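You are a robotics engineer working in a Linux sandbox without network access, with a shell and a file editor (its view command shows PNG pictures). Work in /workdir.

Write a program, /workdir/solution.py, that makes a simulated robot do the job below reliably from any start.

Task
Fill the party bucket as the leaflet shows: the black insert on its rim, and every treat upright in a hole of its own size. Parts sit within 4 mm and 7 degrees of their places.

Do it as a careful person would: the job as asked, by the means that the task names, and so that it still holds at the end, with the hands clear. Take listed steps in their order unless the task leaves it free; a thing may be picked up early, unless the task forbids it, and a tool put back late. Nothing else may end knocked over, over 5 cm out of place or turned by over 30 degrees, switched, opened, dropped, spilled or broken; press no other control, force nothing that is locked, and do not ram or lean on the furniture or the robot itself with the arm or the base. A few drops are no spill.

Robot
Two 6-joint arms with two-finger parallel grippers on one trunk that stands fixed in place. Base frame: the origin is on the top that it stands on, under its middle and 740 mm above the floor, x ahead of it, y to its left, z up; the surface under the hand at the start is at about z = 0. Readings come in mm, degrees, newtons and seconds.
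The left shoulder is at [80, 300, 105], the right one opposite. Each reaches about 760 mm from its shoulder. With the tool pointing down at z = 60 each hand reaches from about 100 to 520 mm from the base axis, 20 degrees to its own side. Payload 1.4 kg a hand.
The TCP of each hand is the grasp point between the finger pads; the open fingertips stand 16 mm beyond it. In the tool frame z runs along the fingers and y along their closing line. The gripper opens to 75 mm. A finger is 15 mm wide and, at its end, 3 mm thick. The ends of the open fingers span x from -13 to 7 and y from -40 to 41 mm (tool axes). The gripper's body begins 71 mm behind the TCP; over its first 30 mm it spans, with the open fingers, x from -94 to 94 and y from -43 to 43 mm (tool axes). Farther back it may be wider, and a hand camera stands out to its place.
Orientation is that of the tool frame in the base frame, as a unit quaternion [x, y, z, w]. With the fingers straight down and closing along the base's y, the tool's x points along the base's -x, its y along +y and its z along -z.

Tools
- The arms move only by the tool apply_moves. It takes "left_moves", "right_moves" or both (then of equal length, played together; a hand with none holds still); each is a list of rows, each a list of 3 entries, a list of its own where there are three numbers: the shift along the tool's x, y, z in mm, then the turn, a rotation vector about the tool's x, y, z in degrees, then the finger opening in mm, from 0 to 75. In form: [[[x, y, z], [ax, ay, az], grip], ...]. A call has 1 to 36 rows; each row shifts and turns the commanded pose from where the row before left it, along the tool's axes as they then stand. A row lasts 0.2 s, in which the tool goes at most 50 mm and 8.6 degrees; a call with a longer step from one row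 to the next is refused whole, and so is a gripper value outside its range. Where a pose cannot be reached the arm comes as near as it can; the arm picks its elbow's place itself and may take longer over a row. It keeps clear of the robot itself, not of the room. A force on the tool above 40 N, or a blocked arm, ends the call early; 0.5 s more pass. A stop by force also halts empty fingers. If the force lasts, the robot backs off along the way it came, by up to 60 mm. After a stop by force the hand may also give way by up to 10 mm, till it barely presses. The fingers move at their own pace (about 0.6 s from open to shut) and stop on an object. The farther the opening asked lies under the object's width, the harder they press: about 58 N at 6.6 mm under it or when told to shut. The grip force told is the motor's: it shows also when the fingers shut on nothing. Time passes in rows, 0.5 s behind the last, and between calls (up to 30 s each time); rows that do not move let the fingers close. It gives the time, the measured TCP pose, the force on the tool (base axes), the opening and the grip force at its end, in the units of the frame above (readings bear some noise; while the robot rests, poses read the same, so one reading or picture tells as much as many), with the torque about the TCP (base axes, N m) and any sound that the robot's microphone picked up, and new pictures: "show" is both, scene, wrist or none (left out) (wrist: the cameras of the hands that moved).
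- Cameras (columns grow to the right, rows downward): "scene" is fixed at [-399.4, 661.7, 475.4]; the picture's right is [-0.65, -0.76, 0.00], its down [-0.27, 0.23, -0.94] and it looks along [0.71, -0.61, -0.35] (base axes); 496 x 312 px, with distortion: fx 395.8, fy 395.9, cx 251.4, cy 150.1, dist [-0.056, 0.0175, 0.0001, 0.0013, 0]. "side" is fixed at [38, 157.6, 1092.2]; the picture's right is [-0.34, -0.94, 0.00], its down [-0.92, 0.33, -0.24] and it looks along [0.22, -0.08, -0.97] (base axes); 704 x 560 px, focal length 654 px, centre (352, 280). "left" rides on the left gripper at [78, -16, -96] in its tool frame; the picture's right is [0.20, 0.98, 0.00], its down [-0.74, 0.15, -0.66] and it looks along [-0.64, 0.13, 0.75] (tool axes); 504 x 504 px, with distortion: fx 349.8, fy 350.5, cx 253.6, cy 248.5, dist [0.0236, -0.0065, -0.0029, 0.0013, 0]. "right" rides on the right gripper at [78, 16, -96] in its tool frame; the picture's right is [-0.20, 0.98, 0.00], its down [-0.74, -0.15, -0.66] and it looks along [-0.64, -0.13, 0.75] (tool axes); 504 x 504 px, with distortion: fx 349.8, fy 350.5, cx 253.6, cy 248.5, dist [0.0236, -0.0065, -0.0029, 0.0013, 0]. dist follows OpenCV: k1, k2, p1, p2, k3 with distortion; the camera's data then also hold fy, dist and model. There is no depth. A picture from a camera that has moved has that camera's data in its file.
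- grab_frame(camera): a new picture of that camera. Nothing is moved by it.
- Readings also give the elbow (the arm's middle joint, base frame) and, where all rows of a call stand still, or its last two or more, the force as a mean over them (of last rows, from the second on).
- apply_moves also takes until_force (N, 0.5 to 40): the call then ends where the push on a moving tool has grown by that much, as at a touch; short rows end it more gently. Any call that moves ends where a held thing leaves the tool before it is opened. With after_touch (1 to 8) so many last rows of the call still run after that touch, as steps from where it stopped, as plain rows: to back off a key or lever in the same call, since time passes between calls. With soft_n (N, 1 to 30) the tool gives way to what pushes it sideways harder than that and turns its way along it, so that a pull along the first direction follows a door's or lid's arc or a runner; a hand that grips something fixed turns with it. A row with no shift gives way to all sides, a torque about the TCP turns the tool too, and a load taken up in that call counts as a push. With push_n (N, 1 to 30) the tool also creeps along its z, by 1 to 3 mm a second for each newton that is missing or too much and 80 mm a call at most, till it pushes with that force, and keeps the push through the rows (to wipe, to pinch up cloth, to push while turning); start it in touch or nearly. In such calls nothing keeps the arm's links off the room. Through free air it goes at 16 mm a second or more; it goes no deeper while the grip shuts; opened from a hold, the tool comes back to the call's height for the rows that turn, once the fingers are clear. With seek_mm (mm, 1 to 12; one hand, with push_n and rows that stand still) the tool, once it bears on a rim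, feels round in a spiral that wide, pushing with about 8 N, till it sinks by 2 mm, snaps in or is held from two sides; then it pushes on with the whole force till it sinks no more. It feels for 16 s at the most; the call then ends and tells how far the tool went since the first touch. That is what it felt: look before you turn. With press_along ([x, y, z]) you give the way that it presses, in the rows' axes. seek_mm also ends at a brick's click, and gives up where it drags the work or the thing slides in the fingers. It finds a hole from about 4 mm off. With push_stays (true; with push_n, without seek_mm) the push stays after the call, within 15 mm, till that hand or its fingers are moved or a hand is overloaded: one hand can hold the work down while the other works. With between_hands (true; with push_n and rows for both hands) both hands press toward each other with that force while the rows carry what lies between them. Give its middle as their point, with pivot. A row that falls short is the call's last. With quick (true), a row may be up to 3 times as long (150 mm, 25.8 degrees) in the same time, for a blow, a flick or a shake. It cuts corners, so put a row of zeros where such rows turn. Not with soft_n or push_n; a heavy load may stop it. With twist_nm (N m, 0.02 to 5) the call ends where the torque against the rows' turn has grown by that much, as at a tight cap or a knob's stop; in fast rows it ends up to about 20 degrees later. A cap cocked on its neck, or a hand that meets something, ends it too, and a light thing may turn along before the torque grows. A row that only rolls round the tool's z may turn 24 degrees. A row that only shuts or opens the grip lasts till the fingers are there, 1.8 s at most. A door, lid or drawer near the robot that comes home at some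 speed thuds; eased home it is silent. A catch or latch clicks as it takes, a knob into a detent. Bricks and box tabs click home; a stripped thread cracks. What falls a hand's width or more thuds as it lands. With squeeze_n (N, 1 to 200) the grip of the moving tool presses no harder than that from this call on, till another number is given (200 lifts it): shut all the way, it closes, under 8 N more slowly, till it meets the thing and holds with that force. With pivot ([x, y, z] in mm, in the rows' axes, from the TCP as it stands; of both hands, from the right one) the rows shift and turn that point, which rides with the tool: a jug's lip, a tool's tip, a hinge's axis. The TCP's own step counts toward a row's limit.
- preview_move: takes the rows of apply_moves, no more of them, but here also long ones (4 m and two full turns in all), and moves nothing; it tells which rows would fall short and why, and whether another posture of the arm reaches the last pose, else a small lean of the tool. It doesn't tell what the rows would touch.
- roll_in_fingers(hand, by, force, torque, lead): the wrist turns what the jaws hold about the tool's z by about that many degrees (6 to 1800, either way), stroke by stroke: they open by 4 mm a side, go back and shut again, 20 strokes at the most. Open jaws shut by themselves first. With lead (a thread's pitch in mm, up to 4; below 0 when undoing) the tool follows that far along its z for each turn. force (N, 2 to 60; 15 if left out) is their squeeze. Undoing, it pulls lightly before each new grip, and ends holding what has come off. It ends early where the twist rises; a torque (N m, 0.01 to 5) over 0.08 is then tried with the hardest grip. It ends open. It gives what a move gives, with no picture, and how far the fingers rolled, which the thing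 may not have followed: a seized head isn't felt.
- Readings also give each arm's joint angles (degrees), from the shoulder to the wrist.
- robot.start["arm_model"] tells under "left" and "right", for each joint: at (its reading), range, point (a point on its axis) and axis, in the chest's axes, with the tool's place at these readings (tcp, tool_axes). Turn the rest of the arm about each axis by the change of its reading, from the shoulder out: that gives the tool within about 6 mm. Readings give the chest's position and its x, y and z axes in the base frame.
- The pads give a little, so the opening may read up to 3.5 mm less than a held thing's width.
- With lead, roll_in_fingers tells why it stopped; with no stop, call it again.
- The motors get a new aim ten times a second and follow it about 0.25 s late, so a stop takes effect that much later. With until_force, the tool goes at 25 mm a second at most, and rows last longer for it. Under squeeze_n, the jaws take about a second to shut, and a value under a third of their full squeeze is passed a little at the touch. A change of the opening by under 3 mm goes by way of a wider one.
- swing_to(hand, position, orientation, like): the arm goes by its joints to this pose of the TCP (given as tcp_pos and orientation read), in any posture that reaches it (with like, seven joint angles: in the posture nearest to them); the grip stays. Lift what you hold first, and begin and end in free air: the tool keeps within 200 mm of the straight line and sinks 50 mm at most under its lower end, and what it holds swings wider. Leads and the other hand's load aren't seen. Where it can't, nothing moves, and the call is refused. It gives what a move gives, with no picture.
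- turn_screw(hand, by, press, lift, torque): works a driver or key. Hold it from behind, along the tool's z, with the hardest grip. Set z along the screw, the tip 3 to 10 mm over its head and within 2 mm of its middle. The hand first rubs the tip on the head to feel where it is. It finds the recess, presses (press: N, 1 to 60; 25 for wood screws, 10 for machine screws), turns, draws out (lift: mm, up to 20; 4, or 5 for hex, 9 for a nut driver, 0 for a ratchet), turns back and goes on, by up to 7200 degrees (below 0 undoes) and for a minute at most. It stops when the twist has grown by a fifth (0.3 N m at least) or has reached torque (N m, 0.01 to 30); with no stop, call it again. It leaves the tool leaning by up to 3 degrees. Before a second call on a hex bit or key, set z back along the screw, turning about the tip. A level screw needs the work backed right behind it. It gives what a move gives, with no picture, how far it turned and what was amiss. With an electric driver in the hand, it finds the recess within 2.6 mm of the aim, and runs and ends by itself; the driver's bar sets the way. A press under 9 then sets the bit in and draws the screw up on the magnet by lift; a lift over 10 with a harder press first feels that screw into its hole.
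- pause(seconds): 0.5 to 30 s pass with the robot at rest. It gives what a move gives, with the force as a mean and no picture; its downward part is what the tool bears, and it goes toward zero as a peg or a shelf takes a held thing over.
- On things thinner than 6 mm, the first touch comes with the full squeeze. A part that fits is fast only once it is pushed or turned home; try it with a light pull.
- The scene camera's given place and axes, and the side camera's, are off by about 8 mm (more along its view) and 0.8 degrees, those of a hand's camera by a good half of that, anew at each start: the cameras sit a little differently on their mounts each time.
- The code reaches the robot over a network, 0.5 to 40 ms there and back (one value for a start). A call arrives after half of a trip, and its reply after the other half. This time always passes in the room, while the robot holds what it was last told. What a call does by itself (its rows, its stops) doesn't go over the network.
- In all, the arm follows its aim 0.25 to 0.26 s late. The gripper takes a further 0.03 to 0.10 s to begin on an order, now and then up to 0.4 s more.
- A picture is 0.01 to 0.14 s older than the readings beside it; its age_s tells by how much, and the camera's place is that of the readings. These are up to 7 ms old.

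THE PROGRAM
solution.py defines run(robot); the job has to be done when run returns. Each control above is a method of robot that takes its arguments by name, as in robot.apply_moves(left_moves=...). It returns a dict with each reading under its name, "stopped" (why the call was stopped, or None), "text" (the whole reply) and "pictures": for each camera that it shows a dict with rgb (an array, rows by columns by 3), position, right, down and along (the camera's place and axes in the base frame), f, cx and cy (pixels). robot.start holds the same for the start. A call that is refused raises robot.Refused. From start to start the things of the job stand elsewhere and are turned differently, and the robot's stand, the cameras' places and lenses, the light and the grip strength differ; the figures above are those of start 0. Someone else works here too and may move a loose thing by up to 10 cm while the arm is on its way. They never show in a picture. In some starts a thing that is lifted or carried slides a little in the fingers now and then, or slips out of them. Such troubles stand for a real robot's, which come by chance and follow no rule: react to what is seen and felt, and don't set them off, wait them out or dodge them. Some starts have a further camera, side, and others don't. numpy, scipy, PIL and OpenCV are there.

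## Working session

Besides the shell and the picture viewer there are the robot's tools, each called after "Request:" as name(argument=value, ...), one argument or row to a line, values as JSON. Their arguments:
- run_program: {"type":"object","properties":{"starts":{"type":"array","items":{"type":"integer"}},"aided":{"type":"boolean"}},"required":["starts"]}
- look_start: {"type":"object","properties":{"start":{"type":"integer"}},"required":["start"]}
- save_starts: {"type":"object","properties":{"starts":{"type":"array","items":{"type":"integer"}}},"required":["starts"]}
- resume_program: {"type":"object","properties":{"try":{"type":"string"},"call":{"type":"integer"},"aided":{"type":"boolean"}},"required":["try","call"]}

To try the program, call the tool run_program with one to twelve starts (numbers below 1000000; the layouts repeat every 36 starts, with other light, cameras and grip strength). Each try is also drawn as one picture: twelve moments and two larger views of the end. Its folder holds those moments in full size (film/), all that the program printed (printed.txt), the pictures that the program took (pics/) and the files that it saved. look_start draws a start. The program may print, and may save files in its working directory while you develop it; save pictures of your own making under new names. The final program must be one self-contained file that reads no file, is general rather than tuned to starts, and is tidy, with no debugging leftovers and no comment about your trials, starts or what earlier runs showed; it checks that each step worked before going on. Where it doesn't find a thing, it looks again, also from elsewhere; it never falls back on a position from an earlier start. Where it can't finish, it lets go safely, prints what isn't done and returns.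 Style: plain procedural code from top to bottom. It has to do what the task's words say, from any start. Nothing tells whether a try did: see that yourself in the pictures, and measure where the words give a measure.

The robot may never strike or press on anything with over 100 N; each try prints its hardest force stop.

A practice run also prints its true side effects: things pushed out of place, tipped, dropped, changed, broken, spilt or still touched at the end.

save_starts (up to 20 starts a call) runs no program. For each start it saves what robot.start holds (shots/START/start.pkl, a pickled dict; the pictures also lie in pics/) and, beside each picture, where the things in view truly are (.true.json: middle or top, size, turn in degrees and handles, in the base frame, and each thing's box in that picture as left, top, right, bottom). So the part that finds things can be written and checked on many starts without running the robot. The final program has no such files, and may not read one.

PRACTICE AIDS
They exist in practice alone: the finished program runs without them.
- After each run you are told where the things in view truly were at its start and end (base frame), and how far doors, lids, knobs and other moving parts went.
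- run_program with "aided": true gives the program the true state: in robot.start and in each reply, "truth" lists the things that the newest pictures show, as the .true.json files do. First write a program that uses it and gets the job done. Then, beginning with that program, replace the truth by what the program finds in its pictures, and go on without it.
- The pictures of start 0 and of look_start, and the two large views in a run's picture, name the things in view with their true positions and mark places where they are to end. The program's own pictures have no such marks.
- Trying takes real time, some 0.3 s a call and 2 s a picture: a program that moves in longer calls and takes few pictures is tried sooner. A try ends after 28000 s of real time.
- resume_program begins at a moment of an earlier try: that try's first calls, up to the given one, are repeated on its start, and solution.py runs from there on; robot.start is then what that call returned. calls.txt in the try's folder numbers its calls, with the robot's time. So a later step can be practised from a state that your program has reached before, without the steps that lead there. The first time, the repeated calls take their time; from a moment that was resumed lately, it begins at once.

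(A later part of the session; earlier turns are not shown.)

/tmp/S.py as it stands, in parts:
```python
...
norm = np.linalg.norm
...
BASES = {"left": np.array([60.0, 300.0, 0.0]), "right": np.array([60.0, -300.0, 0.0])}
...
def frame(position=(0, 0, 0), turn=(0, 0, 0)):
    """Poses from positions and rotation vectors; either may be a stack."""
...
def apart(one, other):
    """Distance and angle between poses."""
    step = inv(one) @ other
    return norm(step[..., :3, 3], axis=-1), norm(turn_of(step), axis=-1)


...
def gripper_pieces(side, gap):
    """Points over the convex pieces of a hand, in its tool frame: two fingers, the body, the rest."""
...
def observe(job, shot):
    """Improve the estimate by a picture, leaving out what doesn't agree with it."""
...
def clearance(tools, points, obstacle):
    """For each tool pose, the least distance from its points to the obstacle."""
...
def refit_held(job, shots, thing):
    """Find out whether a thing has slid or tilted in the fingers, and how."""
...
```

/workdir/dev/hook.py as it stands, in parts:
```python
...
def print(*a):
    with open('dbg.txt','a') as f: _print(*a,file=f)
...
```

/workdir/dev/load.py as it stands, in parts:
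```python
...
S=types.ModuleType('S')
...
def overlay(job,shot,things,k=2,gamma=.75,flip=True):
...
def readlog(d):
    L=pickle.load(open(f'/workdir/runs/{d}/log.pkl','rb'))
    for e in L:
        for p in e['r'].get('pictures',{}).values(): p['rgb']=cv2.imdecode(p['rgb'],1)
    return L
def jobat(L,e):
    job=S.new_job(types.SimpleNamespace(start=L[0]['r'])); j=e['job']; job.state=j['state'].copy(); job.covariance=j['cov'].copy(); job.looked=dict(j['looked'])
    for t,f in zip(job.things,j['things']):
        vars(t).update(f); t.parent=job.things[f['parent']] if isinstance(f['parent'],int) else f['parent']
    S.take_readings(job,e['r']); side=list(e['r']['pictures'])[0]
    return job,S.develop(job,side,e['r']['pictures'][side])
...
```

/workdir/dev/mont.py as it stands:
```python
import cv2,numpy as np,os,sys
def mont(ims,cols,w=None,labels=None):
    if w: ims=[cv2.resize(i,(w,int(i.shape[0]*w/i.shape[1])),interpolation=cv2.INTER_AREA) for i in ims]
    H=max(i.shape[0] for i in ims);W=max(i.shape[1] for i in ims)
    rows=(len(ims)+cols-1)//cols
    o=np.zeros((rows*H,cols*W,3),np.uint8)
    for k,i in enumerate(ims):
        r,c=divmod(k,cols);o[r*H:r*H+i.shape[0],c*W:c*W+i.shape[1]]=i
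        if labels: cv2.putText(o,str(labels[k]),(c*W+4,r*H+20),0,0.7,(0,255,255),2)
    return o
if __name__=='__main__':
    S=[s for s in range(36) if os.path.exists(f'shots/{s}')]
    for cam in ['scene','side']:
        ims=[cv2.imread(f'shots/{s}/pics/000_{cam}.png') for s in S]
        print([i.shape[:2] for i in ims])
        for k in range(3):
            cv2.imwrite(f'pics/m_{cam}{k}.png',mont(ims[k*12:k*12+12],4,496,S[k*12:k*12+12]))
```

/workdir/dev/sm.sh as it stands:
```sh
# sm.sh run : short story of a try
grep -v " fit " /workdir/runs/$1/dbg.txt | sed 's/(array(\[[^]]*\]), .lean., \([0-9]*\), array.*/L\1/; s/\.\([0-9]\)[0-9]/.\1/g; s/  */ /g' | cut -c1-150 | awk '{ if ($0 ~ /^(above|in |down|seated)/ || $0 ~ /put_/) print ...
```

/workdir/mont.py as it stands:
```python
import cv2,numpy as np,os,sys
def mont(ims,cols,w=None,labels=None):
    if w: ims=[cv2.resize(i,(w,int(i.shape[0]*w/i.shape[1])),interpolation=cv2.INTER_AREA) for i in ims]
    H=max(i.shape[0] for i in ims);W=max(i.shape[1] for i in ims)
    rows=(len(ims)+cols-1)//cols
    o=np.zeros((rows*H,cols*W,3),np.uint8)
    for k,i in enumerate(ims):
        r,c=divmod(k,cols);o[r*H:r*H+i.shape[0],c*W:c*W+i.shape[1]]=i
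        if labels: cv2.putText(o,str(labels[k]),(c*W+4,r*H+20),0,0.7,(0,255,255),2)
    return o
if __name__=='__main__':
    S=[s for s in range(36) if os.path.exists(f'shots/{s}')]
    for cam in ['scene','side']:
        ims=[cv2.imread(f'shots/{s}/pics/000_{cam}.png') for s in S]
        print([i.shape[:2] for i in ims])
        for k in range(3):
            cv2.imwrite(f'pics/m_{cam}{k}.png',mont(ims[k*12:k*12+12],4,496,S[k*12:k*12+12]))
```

```bash
cd /workdir/dev && export OMP_NUM_THREADS=1 OPENBLAS_NUM_THREADS=1 && cat > fs.py <<'EOF'
# fs.py prefix... : force and command lead after moves, by caller
from load import *
import collections
from scipy.spatial.transform import Rotation as R
D=collections.defaultdict(list)
for d in sorted(sum((glob.glob(f'/workdir/runs/{p}_*') for p in sys.argv[1:]),[])):
    try: L=pickle.load(open(d+'/log.pkl','rb'))
    except Exception: continue
    P=lambda r,s:S.frame(r[s+'_tcp_pos'],np.degrees(R.from_quat(r[s+'_orientation']).as_rotvec()))
    C={s:P(L[0]['r'],s) for s in S.BASES}
    for e in L[1:]:
        s='left' if 'left_moves' in e['kw'] else 'right'; r=e['r']
        for sh,tu,g in e['kw'][s+'_moves']: C[s]=C[s]@S.frame(sh,tu)
        by=e['by']; by=[b for b in by if b not in('play','g','f','go','attempt','next_step','run','fetch')]
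        F=np.array(r[s+'_wrist_force']); lead=(C[s]-P(r,s))[:3,3]
        D['/'.join(by[-2:])].append((*F,*lead,d[-12:],e['n']))
for k,v in sorted(D.items()):
    a=np.array([x[:6] for x in v],float); f=np.linalg.norm(a[:,:3],axis=1); l=np.linalg.norm(a[:,3:],axis=1)
    print(f'{k:26s}{len(v):5d} |F|',np.percentile(f,[50,90,99,100]).round(1),'Fz',np.percentile(a[:,2],[0,1,50,99,100]).round(1),'lead',np.percentile(l,[50,90,99,100]).round(0),[(v[i][6][-3:],v[i][7]) for i in np.argsort(-f)[:3]])
EOF
python3 fs.py 021 023
```

```text
<module>/get_ready           46 |F| [2.4 4.2 4.8 4.9] Fz [-2.5 -2.5  0.6  2.7  2.9] lead [2. 3. 4. 4.] [('t65', 2), ('t49', 2), ('t66', 2)]
glance/take_shot           3526 |F| [1.  1.7 2.2 3.4] Fz [-2.5 -1.7  0.   1.4  2.9] lead [2. 3. 5. 7.] [('t66', 226), ('t49', 129), ('121', 176)]
go_to_view/travel           617 |F| [1.9 3.8 5.2 5.9] Fz [-5.1 -3.9  0.5  3.4  4.4] lead [2. 3. 4. 5.] [('119', 487), ('125', 95), ('106', 482)]
grip/set_grip               442 |F| [1.  1.7 2.7 4.3] Fz [-1.3 -1.1  0.2  2.1  2.3] lead [1. 3. 4. 4.] [('t63', 308), ('106', 438), ('t65', 200)]
grip/settle                1091 |F| [1.4 3.8 6.  7.9] Fz [-3.  -2.   0.4  2.2  3.6] lead [2. 4. 5. 7.] [('t65', 87), ('119', 251), ('121', 155)]
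grip/travel                 771 |F| [2.3 4.6 6.3 7.5] Fz [-4.6 -3.2  0.   2.6  3.7] lead [2. 4. 5. 6.] [('t61', 151), ('t61', 186), ('t59', 288)]
let_go/rise                 299 |F| [2.3 4.1 6.1 6.8] Fz [-4.6 -4.3 -1.7  1.5  2.4] lead [1. 2. 3. 3.] [('t61', 306), ('t59', 284), ('t68', 321)]
let_go/set_grip             299 |F| [0.9 1.6 2.2 3. ] Fz [-1.8 -1.4  0.2  1.4  1.5] lead [2. 3. 4. 5.] [('t68', 35), ('t64', 271), ('t65', 286)]
put_insert/lower             46 |F| [1.4 2.8 3.6 3.7] Fz [-1.4 -1.   0.8  3.2  3.3] lead [1. 2. 3. 3.] [('t63', 40), ('t33', 38), ('126', 62)]
put_insert/settle            76 |F| [1.4 2.7 3.7 3.8] Fz [-2.8 -2.8  0.4  2.1  2.2] lead [2. 3. 3. 3.] [('121', 29), ('121', 28), ('t62', 30)]
put_insert/travel            54 |F| [2.3 3.9 4.7 5. ] Fz [-3.6 -3.5 -1.3  2.6  2.7] lead [2. 4. 5. 5.] [('t66', 25), ('123', 23), ('rt3', 26)]
put_treat/lower             619 |F| [1.6 3.8 6.3 7.7] Fz [-3.7 -2.4  0.8  5.9  7.6] lead [ 2.  4. 17. 29.] [('113', 488), ('t62', 67), ('122', 486)]
put_treat/settle           1138 |F| [1.6 3.8 5.6 6.8] Fz [-4.6 -3.5  0.3  3.2  3.9] lead [2. 3. 5. 6.] [('122', 166), ('122', 170), ('t65', 69)]
put_treat/travel            765 |F| [2.5 4.5 6.1 6.8] Fz [-5.6 -4.5  0.6  3.5  4.1] lead [2. 4. 5. 6.] [('t61', 55), ('t49', 407), ('t63', 461)]
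rest/travel                 544 |F| [2.2 3.3 4.1 4.5] Fz [-4.2 -3.6 -0.4  3.2  4. ] lead [2. 3. 4. 6.] [('107', 253), ('t12', 229), ('106', 484)]
step_back/rise               34 |F| [2.3 4.6 7.  7. ] Fz [-4.9 -4.8 -1.7 -0.5 -0.4] lead [1. 3. 4. 4.] [('t68', 304), ('118', 162), ('t62', 69)]
take/grip                   299 |F| [1.4 3.6 4.9 5.9] Fz [-2.2 -1.3  0.6  2.3  2.6] lead [2. 3. 4. 5.] [('115', 51), ('118', 261), ('113', 121)]
take/rise                   598 |F| [1.9 4.4 7.1 8.8] Fz [-4.5 -3.6 -1.3  1.   2.4] lead [3. 5. 7. 8.] [('123', 395), ('t68', 160), ('118', 411)]
```

```bash
cd /workdir/dev && export OMP_NUM_THREADS=1 OPENBLAS_NUM_THREADS=1 && cat > lead.py <<'EOF'
# lead.py run from to : command lead per call
from load import *
from scipy.spatial.transform import Rotation as R
L=pickle.load(open(f'/workdir/runs/{sys.argv[1]}/log.pkl','rb'))
P=lambda r,s:S.frame(r[s+'_tcp_pos'],np.degrees(R.from_quat(r[s+'_orientation']).as_rotvec()))
C={s:P(L[0]['r'],s) for s in S.BASES}
for e in L[1:]:
    s='left' if 'left_moves' in e['kw'] else 'right'; r=e['r']
    for sh,tu,g in e['kw'][s+'_moves']: C[s]=C[s]@S.frame(sh,tu)
    if int(sys.argv[2])<=e['n']<=int(sys.argv[3]): print(e['n'],s[0],'/'.join(e['by'][-4:-2]),np.round(r[s+'_tcp_pos']).astype(int),np.round(r[s+'_joint angles']).astype(int),'lead',(C[s]-P(r,s))[:3,3].round(1),S.apart(C[s],P(r,s))[1].round(1),'F',np.round(r[s+'_wrist_force']).astype(int),[l[-110:] for l in r['text'].splitlines() if 'reach' in l or 'short' in l])
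EOF
python3 lead.py 024_start151 12 34; python3 lead.py 024_start153 266 276;  python3 lead.py 024_start153 290 300; python3 - <<'EOF'
import pickle
L=pickle.load(open('/workdir/runs/024_start151/log.pkl','rb')); print(L[21]['r']['text']); print([k for k in L[21]['r']])
EOF
```

```text
12 l take/grip [241 307 175] [ 28 -17   0 113  82 118 -15] lead [-0.2  0.1  0.6] 0.5 F [-1  0  0] []
13 l grip/travel [236 354 144] [-12 -31   0 123  65  98   9] lead [-0.3 -0.  -0.9] 0.4 F [1 0 1] []
14 l look/glance [236 354 144] [-12 -31   0 123  66  98   9] lead [-0.3  0.1 -0.9] 0.4 F [1 0 1] []
15 l grip/travel [250 362 131] [-13 -28   0 125  60  98   8] lead [ 0.3  0.4 -0.2] 0.2 F [-1  0 -1] []
16 l grip/travel [247 367  83] [-16 -29   0 136  50  96   7] lead [-0.7 -1.4 -0.3] 0.4 F [ 0 -1  1] []
17 l look/glance [247 367  83] [-16 -29   0 136  50  96   7] lead [-0.6 -1.4 -0.3] 0.4 F [0 0 0] []
18 l grip/settle [245 364  67] [-15 -29   0 140  46  96   7] lead [ 0.2 -0.8 -0.2] 0.3 F [-1  0 -1] []
19 l take/grip [246 364  55] [-15 -28   0 142  44  96   7] lead [-0.1 -0.2 -0.8] 0.2 F [0 1 0] []
20 l grip/settle [246 364  55] [-15 -28   0 142  44  96   7] lead [ -0.4   0.3 -11.3] 0.3 F [1 1 1] ["hed as far as the arm can: row 1 (row 1: the arm would meet the robot's body; short by 5.0 mm and 0.0 degrees)"]
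21 l grip/settle [246 364  55] [-15 -28   0 142  44  96   7] lead [ -0.6   0.9 -21.9] 0.5 F [0 1 1] ["hed as far as the arm can: row 1 (row 1: the arm would meet the robot's body; short by 5.0 mm and 0.0 degrees)"]
22 l grip/settle [246 364  55] [-15 -28   0 142  44  96   7] lead [ -0.7   1.5 -32.5] 0.7 F [0 1 0] ["hed as far as the arm can: row 1 (row 1: the arm would meet the robot's body; short by 5.0 mm and 0.0 degrees)"]
23 l grip/settle [246 364  55] [-15 -28   0 142  44  96   7] lead [ -0.7   2.2 -43.1] 0.9 F [0 1 1] ["hed as far as the arm can: row 1 (row 1: the arm would meet the robot's body; short by 5.0 mm and 0.0 degrees)"]
24 l grip/settle [246 364  55] [-15 -28   0 142  44  96   7] lead [ -0.8   2.9 -53.6] 1.1 F [0 1 0] ["hed as far as the arm can: row 1 (row 1: the arm would meet the robot's body; short by 6.0 mm and 0.0 degrees)"]
25 l grip/settle [246 364  55] [-15 -28   0 142  44  96   7] lead [ -0.8   3.7 -64. ] 1.4 F [1 1 0] ["hed as far as the arm can: row 1 (row 1: the arm would meet the robot's body; short by 6.0 mm and 0.0 degrees)"]
26 l take/grip [246 364  55] [-15 -28   0 142  44  96   7] lead [ -0.8   3.6 -64. ] 1.4 F [0 0 1] []
27 l take/rise [245 363  79] [-15 -28   0 137  50  96   7] lead [ -0.8   4.6 -61.7] 1.9 F [-1  0 -2] []
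28 l take/rise [245 361 148] [-15 -28   0 120  65  96   7] lead [ -1.7   5.5 -62.7] 1.9 F [-1  1 -3] []
29 l look/glance [245 362 148] [-15 -28   0 121  65  96   7] lead [ -1.7   5.4 -62.6] 1.8 F [-2  1 -1] []
30 l put_insert/travel [300 278 245] [ 10 -11   0  87  83  96   0] lead [ -4.5   2.1 -63.4] 1.7 F [ 0 -1  0] []
31 l put_insert/travel [268 125 217] [42 -8  0 91 74 91 -5] lead [ -2.8   3.5 -64.7] 1.4 F [ 0  0 -1] []
32 r go_to_view/travel [259 -16 261] [35  0  0 85 68 58 50] lead [-0.5  0.9  0.1] 0.0 F [ 2 -1  0] []
33 r look/glance [259 -16 261] [35  0  0 85 68 58 50] lead [-0.6  1.   0.2] 0.0 F [0 0 0] []
34 l put_insert/settle [266 125 207] [41 -9  0 95 72 90 -6] lead [ -1.9   4.6 -64.5] 1.6 F [ 2 -1  2] []
266 l look/glance [343 212 231] [ 14  -5   0  86  74  78 -29] lead [1.4 0.2 1.1] 0.4 F [0 1 1] []
267 l put_treat/settle [347 209 229] [ 15  -6   0  87  72  78 -29] lead [-0.   0.5 -7.9] 1.3 F [1 1 6] []
268 l put_treat/settle [347 208 228] [ 15  -6   0  88  71  78 -28] lead [ -2.2   0.6 -15.6] 3.5 F [0 1 8] []
269 l put_treat/settle [348 208 228] [ 15  -6   0  88  71  78 -29] lead [ -5.4   1.4 -23.1] 5.5 F [-2  2 11] []
270 l put_treat/settle [350 206 227] [ 15  -5   0  88  71  77 -29] lead [-11.    3.8 -29.7] 7.6 F [-2  1 13] []
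271 l put_treat/settle [352 205 226] [ 15  -5   0  88  70  77 -28] lead [-18.5   7.3 -35.1] 10.0 F [-2  1 15] []
272 l put_treat/settle [353 205 225] [ 15  -5   0  88  70  77 -29] lead [-27.3  11.1 -38.8] 12.7 F [-1  0 14] []
273 r look/glance [315  70 277] [ 62  10   0  71  62  93 -95] lead [-0.5  1.1 -0.3] 0.3 F [-1  0  0] []
274 l look/glance [354 204 225] [ 15  -5   0  89  69  77 -29] lead [-27.8  12.1 -38.9] 12.9 F [-1  0 15] []
275 l put_treat/settle [352 207 222] [ 12  -9   0  94  64  73 -30] lead [-35.1  15.2 -43.1] 14.7 F [-2  0 16] []
276 l put_treat/settle [352 207 220] [ 12 -10   0  95  64  72 -30] lead [-41.9  16.9 -45.6] 16.6 F [ 0  0 15] []
290 l look/glance [346 209 216] [ 11 -11   0  98  63  71 -29] lead [-92.9  33.2 -73.6] 34.1 F [-1  1 32] []
291 l put_treat/settle [352 204 213] [ 11 -11   0  98  61  70 -29] lead [-105.4   41.   -78.1] 37.8 F [-1 -1 32] []
292 l put_treat/settle [353 204 212] [ 11 -10   0  98  61  70 -30] lead [-117.4   48.   -76.4] 41.2 F [ 2 -2 34] []
293 l put_treat/settle [280 242 136] [ 10  -3   0 105  76  76 -31] lead [-55.5  16.2   1.8] 14.9 F [-1  2 -2] []
294 l step_back/rise [228 256 135] [ 10  -2   0 108  87  78 -30] lead [ 7.6 -0.4 41.3] 0.8 F [ 0  0 -1] ['far as the arm can: row 1 (row 1: joint 4 at its end (1 is at the shoulder); short by 13.0 mm and 0.0 degrees)']
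295 r step_back/rise [316  72 317] [ 62  16   0  53  73  93 -95] lead [-0.8 -0.3 -0.3] 0.4 F [2 3 2] []
296 r rest/travel [ 286 -294  372] [  4 -31   0  83  68  94   2] lead [-0.4 -1.2  0.9] 0.2 F [ 0 -2 -2] []
297 l put_treat/travel [239 273 226] [  7 -24   0  99  84  81 -28] lead [ 9.9 -0.7 41.1] 0.4 F [ 0 -2  0] []
298 l put_treat/travel [361 122 334] [ 43   8   0  54  84 127  43] lead [10.2 -2.5 40.4] 0.4 F [-1  2 -4] []
299 l put_treat/travel [356  88 280] [ 46  11   0  60  84 125  53] lead [10.3 -3.2 37.8] 0.2 F [-1  1 -1] []
300 l look/glance [356  88 280] [ 46  11   0  60  84 125  53] lead [10.2 -3.3 37.8] 0.2 F [ 0  0 -1] []
t: 51.9
left_tcp_pos: [245.7, 364.1, 55.3]
left_orientation: [-0.197, 0.959, 0.068, 0.192]
left_wrist_force: [-0.2, 1.2, 1.2]
left_wrist_torque: [0.01, 0.0, 0.0]
left_finger_gap: 27.7
left_gripper_force: 0.0
left_joint angles: [-15.2, -28.1, 0.0, 142.0, 43.5, 96.3, 6.7]
left_elbow: [-41.8, 271.1, 340.8]
left hand out of reach, approached as far as the arm can: row 1 (row 1: the arm would meet the robot's body; short by 5.0 mm and 0.0 degrees)
right_tcp_pos: [293.5, -309.0, 380.2]
right_orientation: [-0.001, 0.855, -0.026, 0.518]
right_wrist_force: [-0.6, -0.1, -0.1]
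right_wrist_torque: [-0.01, 0.03, 0.02]
right_finger_gap: 75.0
right_gripper_force: 0.1
right_joint angles: [-0.3, -30.7, 0.0, 82.6, 65.7, 92.3, -1.7]
right_elbow: [-57.8, -301.3, 332.6]
left joints allow a turn about the tool's z of: [0.0, -120.0]
chest position: [-0.0, 0.0, 104.9]
chest axes: [[1.0, 0.0, 0.0], [0.0, 1.0, 0.0], [0.0, 0.0, 1.0]]
['stopped', 'text', 't', 'left_tcp_pos', 'left_orientation', 'left_wrist_force', 'left_wrist_torque', 'left_finger_gap', 'left_gripper_force', 'left_joint angles', 'left_elbow', 'left hand out of reach, approached as far as the arm can', 'right_tcp_pos', 'right_orientation', 'right_wrist_force', 'right_wrist_torque', 'right_finger_gap', 'right_gripper_force', 'right_joint angles', 'right_elbow', "left joints allow a turn about the tool's z of", 'chest position', 'chest axes', 'truth', 'pictures']
```

```bash
cd /workdir/dev && export OMP_NUM_THREADS=1 OPENBLAS_NUM_THREADS=1 && grep -B7 -A6 "REFIT 248\|REFIT 342" ../runs/024_start144/dbg.txt | grep -v "fit blo\|fit  s" | cut -c1-140; grep -B8 -A6 "REFIT 286" ../runs/024_start146/dbg.txt | grep -v "fit blo\|fit  s"| cut -c1-140; grep -h "robot's body" ../runs/*/dbg.txt | wc -l;  grep -l "robot's body" ../runs/*/dbg.txt
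```

```text
  [241] r fit buc33:0.88 ins225:0.99/0.95 blo18:1.00 swe29:0.76 s=1.4
  [242] l fit ins119:0.96/0.88 swe79:0.58 s=0.9
above [ 0.12 -0.5  25.3 ]
in [-0.31 -0.6  13.7 ]
  [248] r fit buc31:0.97 ins219:0.98/0.93 blo18:1.00 s=1.5
  [248] l fit ins165:0.95/0.93 swe51:0.39 s=1.8
  [248] l fit ins165:0.95/0.93 s=1.6
  REFIT 248 sweet tube [-9.48 -4.86 -5.14] [1.05 6.01 0.36] 43 0.58
down [-9.33  4.02  1.34]
  [251] r fit buc33:0.88 ins212:0.99/0.97 blo18:1.00 s=2.9
  [252] l fit ins96:0.97/0.68 s=1.5
[252] t=469 take left sweet tube0 (array([323.47, -23.05,  80.68]), 'lean', 25, array([-53.,  21.,  90.,  48.,  13.,  31.]))
  [257] l fit buc90:0.90 ins161:0.77/0.95 blo111:0.99 s=1.9
  [259] l fit buc88:0.98 ins55:0.91 blo113:1.00 s=1.7
--
  [326] l fit ins244:0.82/0.98 blo29:1.00 s=1.7
[326] t=595 take right sweet tube3 (array([ 288.04, -197.53,   80.5 ]), 'lean', 35, array([ 15., -22., 135.,  39.,  22.,  34.]))
  [330] r fit buc84:0.90 ins10:1.00 blo174:0.95 s=3.4
  [332] r fit buc56:1.00 ins8:0.50 blo197:0.94 s=2.3
[340] t=618 put_treat right insert 3 187.5
  [342] r fit buc72:0.86 ins155:0.91/1.00 swe115:0.40 s=2.0
  [342] r fit buc72:0.86 ins155:0.91/1.00 s=1.7
  REFIT 342 sweet tube [ 8.55 -2.81 -6.47] [-0.72 -4.23  0.23] 122 0.55
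  [346] l fit buc117:0.96 ins145:0.89/0.95 blo23:1.00 swe53:0.02 s=1.6
  [346] l fit buc117:0.96 ins146:0.89/0.95 s=1.5
  [346] l fit swe57:0.09 s=3.9
  [346] l fit swe54:0.04 s=0.4
down [0.01 0.33 7.9 ]
  [269] r fit buc62:0.95 ins201:0.87/1.00 s=3.7
  [270] l fit ins271:0.83/0.99 blo17:1.00 s=2.2
[270] t=457 take right sweet tube3 (array([ 343.84, -195.87,   80.45]), 'lean', 35, array([ 21., -14., 131.,  28.,  -2.,  -3.]))
[284] t=479 put_treat right insert 1 165.0
  [286] r fit buc60:0.95 ins152:0.87/0.99 swe112:0.52 s=1.7
  REFIT 286 sweet tube [18.22 -3.84  3.08] [ -2.32 -12.49  -0.05] 100 0.65
Trouble: the goal is out of the right hand's reach.
[287] t=490 put_treat right block 3 112.5
  REFIT 289 sweet tube [-18.15   3.37   0.2 ] [ 2.43 13.14  1.08] 110 1.0
6
../runs/024_start151/dbg.txt
```

```bash
cd /workdir/dev && export OMP_NUM_THREADS=1 OPENBLAS_NUM_THREADS=1 && python3 - <<'EOF'
from load import *
ims=[];lab=[]
for run,n in (('024_start144',342),('024_start146',286),('024_start144',248)):
    L=readlog(run); e=[e for e in L if e['n']==n and 'job' in e][-1]; job,sh=jobat(L,e); t=[t for t in job.things if isinstance(t.parent,str)][0]
    S.observe(job,sh); ims.append(overlay(job,sh,[t],2.6)[300:1150,350:1000]); lab.append(f'{n} before')
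    S.refit_held(job,[sh],t); ims.append(overlay(job,sh,[t],2.6)[300:1150,350:1000]); lab.append(f'{n} after')
cv2.imwrite('/tmp/v.png',mont(ims[0::2]+ims[1::2],3,None,lab[0::2]+lab[1::2]))
EOF
```

```text
(no output)
```

View /tmp/v.png

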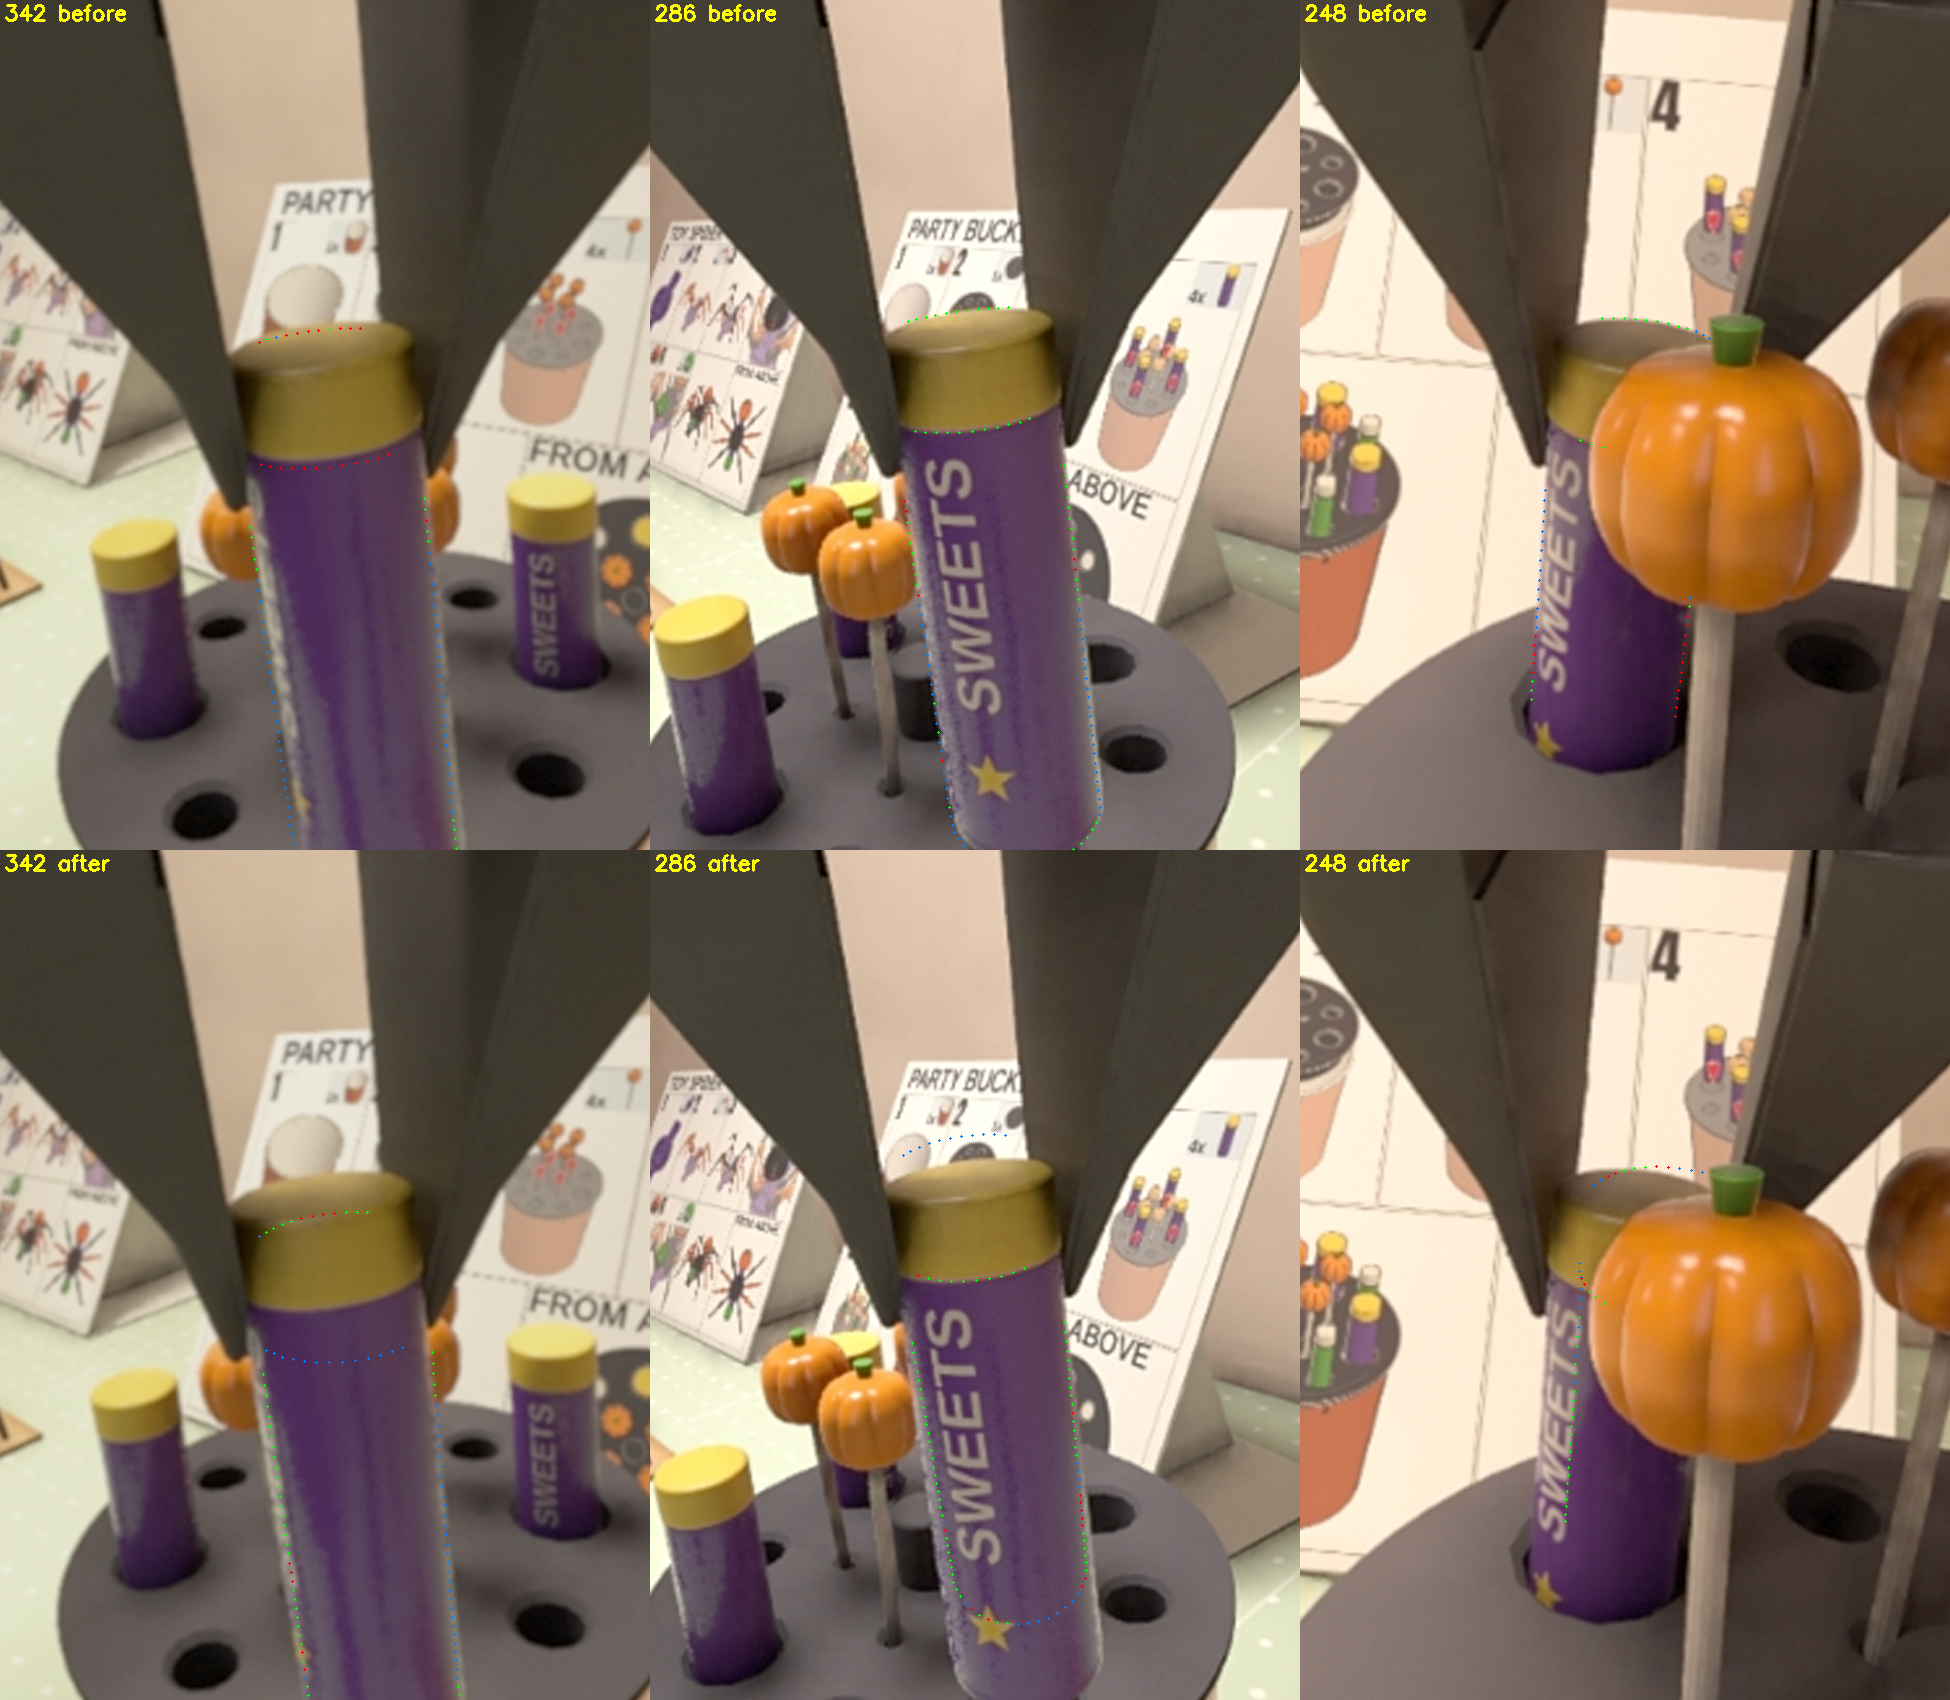

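```bash
cd /workdir/dev && export OMP_NUM_THREADS=1 OPENBLAS_NUM_THREADS=1 && sh sm.sh 024_start146 | sed -n 3,5p | cut -c1-420; python3 lead.py 024_start146 24 40 | cut -c1-150; python3 - <<'EOF'
from load import *
# nearest approach of hand points to own base axis, in all logged poses
from scipy.spatial.transform import Rotation as R
P=lambda r,s:S.frame(r[s+'_tcp_pos'],np.degrees(R.from_quat(r[s+'_orientation']).as_rotvec()))
out=[]
for d in sorted(glob.glob('/workdir/runs/02[134]_*')):
    L=pickle.load(open(d+'/log.pkl','rb')); best=(1e9,)
    for e in L[1:]:
        s='left' if 'left_moves' in e['kw'] else 'right'; T=P(e['r'],s); pts=np.vstack(S.gripper_pieces(s,e['r'][s+'_finger_gap']))
        for nm,ob in (('own',(S.frame(S.BASES[s]),(0,0,60,0,170,0))),):
            c=S.clearance(T[None],pts,ob)[0]
            if c<best[0]: best=(round(float(c),1),d[-12:],e['n'],np.round(e['r'][s+'_joint angles']),'body' in e['r']['text'])
    out.append(best)
for b in sorted(out,key=lambda b:b[0])[:8]: print(b)
EOF
```

```text
[11] t=38 take left insert L25 | [23] t=54 put_insert left | above [-0.0 -0.6 35.2] [ -0.2 0.1 157.2] | above [ 0.0 -0.4 27.8] [ -0.2 0.0 157.4] | in [-1.0 -1.2 22.3] [ -0.6 1.6 157.6]
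Trouble: the insert didn't enter the bucket. | [37] t=76 put_insert left | above [-0.3 -0.2 33.8 ] [ -0.2 0.1 164.9] | above [ 0.6 0.2 29.1] [ -0.0 0.2 165.1] | in [ 0.1 0.2 15.7] [ -0.2 0.1 165.0] | down [-0.4 0.4 1.4] [ 0.2 0.2 164.9] | seated [-0.0 -0.2 -1.1 0.3 -0.2 0.0]
[53] t=98 take left lollipop1 L35 | [67] t=118 put_treat left insert 3 225.0 | above [-0.2 -0.5 25.2] | in [ 0.5 -1.6 12.4] | down [ 1.2 -0.3 8.7]
24 l look/glance [331 350 132] [-11  -8   0 111  57  89  -1] lead [2.2 0.9 4.5] 0.4 F [ 1 -1 -1] []
25 l put_insert/travel [334 285 240] [  4 -13   0  92  71  91   3] lead [-0.4  0.5  1.9] 0.8 F [ 0  0 -2] []
26 l put_insert/travel [317 135 207] [33  0  0 86 73 91  1] lead [ 1.4 -2.   0.2] 0.4 F [0 0 0] []
27 r go_to_view/travel [281 -68 202] [ 25 -14   0 115  39  46   4] lead [ 0.8 -1.7 -0.5] 0.2 F [-1  0 -1] []
28 r look/glance [281 -68 202] [ 25 -14   0 115  39  46   4] lead [ 0.7 -1.5 -0.5] 0.3 F [1 0 0] []
29 l put_insert/settle [316 127 196] [34  1  0 88 71 91  2] lead [ 1.4 -1.7 -1.4] 0.3 F [ 0  0 -1] []
30 r look/glance [281 -68 202] [ 25 -14   0 115  39  46   4] lead [ 0.7 -1.6 -0.5] 0.3 F [ 0 -1  0] []
31 l put_insert/settle [316 127 187] [34  1  0 90 70 90  3] lead [ 0.8 -1.4  0.6] 0.7 F [ 0  1 -1] []
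32 l put_insert/settle [316 127 188] [34  0  0 90 69 90  3] lead [-0.1 -0.7  1.7] 0.6 F [1 0 0] []
33 l put_insert/settle [315 127 188] [34  0  0 90 70 90  3] lead [-0.1 -0.4  2.4] 0.4 F [ 0 -1 -1] []
34 l put_insert/lower [314 127 184] [34 -1  0 92 68 90  3] lead [ 1.1  0.2 -3.9] 0.5 F [0 0 6] []
35 l put_insert/lower [314 127 183] [34 -1  0 93 67 89  3] lead [ 2.2  0.7 -9.5] 1.6 F [-2  1  4] []
36 l step_back/rise [314 127 213] [34  2  0 82 76 90  3] lead [ 2.9 -1.   0.5] 0.5 F [-3  1 -4] []
37 r step_back/rise [281 -70 242] [ 24 -13   0 105  48  45   3] lead [ 1.6  0.1 -0. ] 0.3 F [-1  0 -1] []
38 l look/glance [314 127 213] [34  2  0 82 76 90  3] lead [ 3.1 -1.   0.2] 0.5 F [ 0  1 -1] []
39 r rest/travel [ 293 -295  370] [  1 -30   0  83  67  90   1] lead [ 0.9 -2.1  0.8] 0.3 F [-1  1 -2] []
40 l put_insert/travel [317 127 205] [35  2  0 84 74 95 10] lead [ 1.3 -1.  -0.1] 0.5 F [1 0 0] []
(-1.7, '024_start151', 18, array([-15., -29.,   0., 140.,  46.,  96.,   7.]), False)
(5.0, '024_start144', 15, array([-14., -27.,   0., 135.,  50.,  92.,   3.]), False)
(6.1, '/021_start33', 207, array([ 14., -26.,   0., 138.,  45.,  81., -14.]), False)
(7.0, '023_start122', 22, array([ -2., -28.,   0., 140.,  49.,  97.,  16.]), False)
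(7.2, '023_start115', 17, array([-15., -29.,   0., 140.,  47., 100.,  14.]), False)
(9.3, '023_start126', 390, array([ -9., -38.,   0., 130.,  52.,  94.,   2.]), False)
(10.6, '/021_start62', 21, array([-14., -26.,   0., 138.,  44.,  90.,  -7.]), False)
(13.6, '/021_start59', 26, array([-21., -30.,   0., 140.,  54.,  76., -40.]), False)
```

```bash
cd /workdir/dev && cat mc2.py; sed -n 40,60p kin.py; grep -v " fit " ../runs/024_start145/dbg.txt | sed -n '/DROP/,+4p'
```

```text
from mc import *
rng=np.random.default_rng(int(sys.argv[1]))
for i in range(int(sys.argv[2])):
    n=rng.choice(list(lay)); f,job,t,k,p,lev,P=setup(n,rng); res=''
    try: S.plan_treats(job,t); print('direct'); continue
    except S.Trouble: pass
    point=S.GRIP_POINT+(0,0,15-S.GRIP_WIDTH[t.kind]/2)
    for h in ([S.GRIP_HEIGHT[t.kind]] if t.kind=='lollipop' else [S.GRIP_HEIGHT[t.kind],40,10]):
        holds=S.frame((0,0,h))@S.leaning(np.r_[np.arange(30,151,15),-np.arange(30,151,15)])@S.frame(-point)
        res+=f' h{h:.0f}: '+' '.join('%.1f'%S.stances(job,s,t.kind,P,holds,S.fixed_for(job,s,[t]))[1].min() for s in S.BASES)
    print(n,k,t.kind,p.round(),lev,'head dir',round(np.degrees(np.arctan2(P[1,2],P[0,2]))),'bucket',round(S.norm(p-S.pose_of(job,job.bucket)[:2,3])),res,flush=True)
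  for n in (map(int,sys.argv[1:]) if sys.argv[1:] else lay):
    if n not in lay: continue
    f=Fake(); f.lay=lay[n]; out.clear(); t=time.time()
    try: S.run(f)
    except Exception as e: out.append('CRASH '+traceback.format_exc()[-400:])
    p=np.array(f.path); print(n,sum(t.parent is f.job.insert for t in f.job.treats),f'calls {f.calls} rows {f.rows} stops {p[:,0].max():.0f} slow {p[:,1].max():.1f} cpu {time.time()-t:.0f}',' '.join(out),flush=True)
DROP 295 sweet tube
Trouble: the sweet tube has left the fingers.
[296] t=492 search_treat sweet tube
Trouble: a sweet tube can't be found.
[352] t=702 search_treat sweet tube
```

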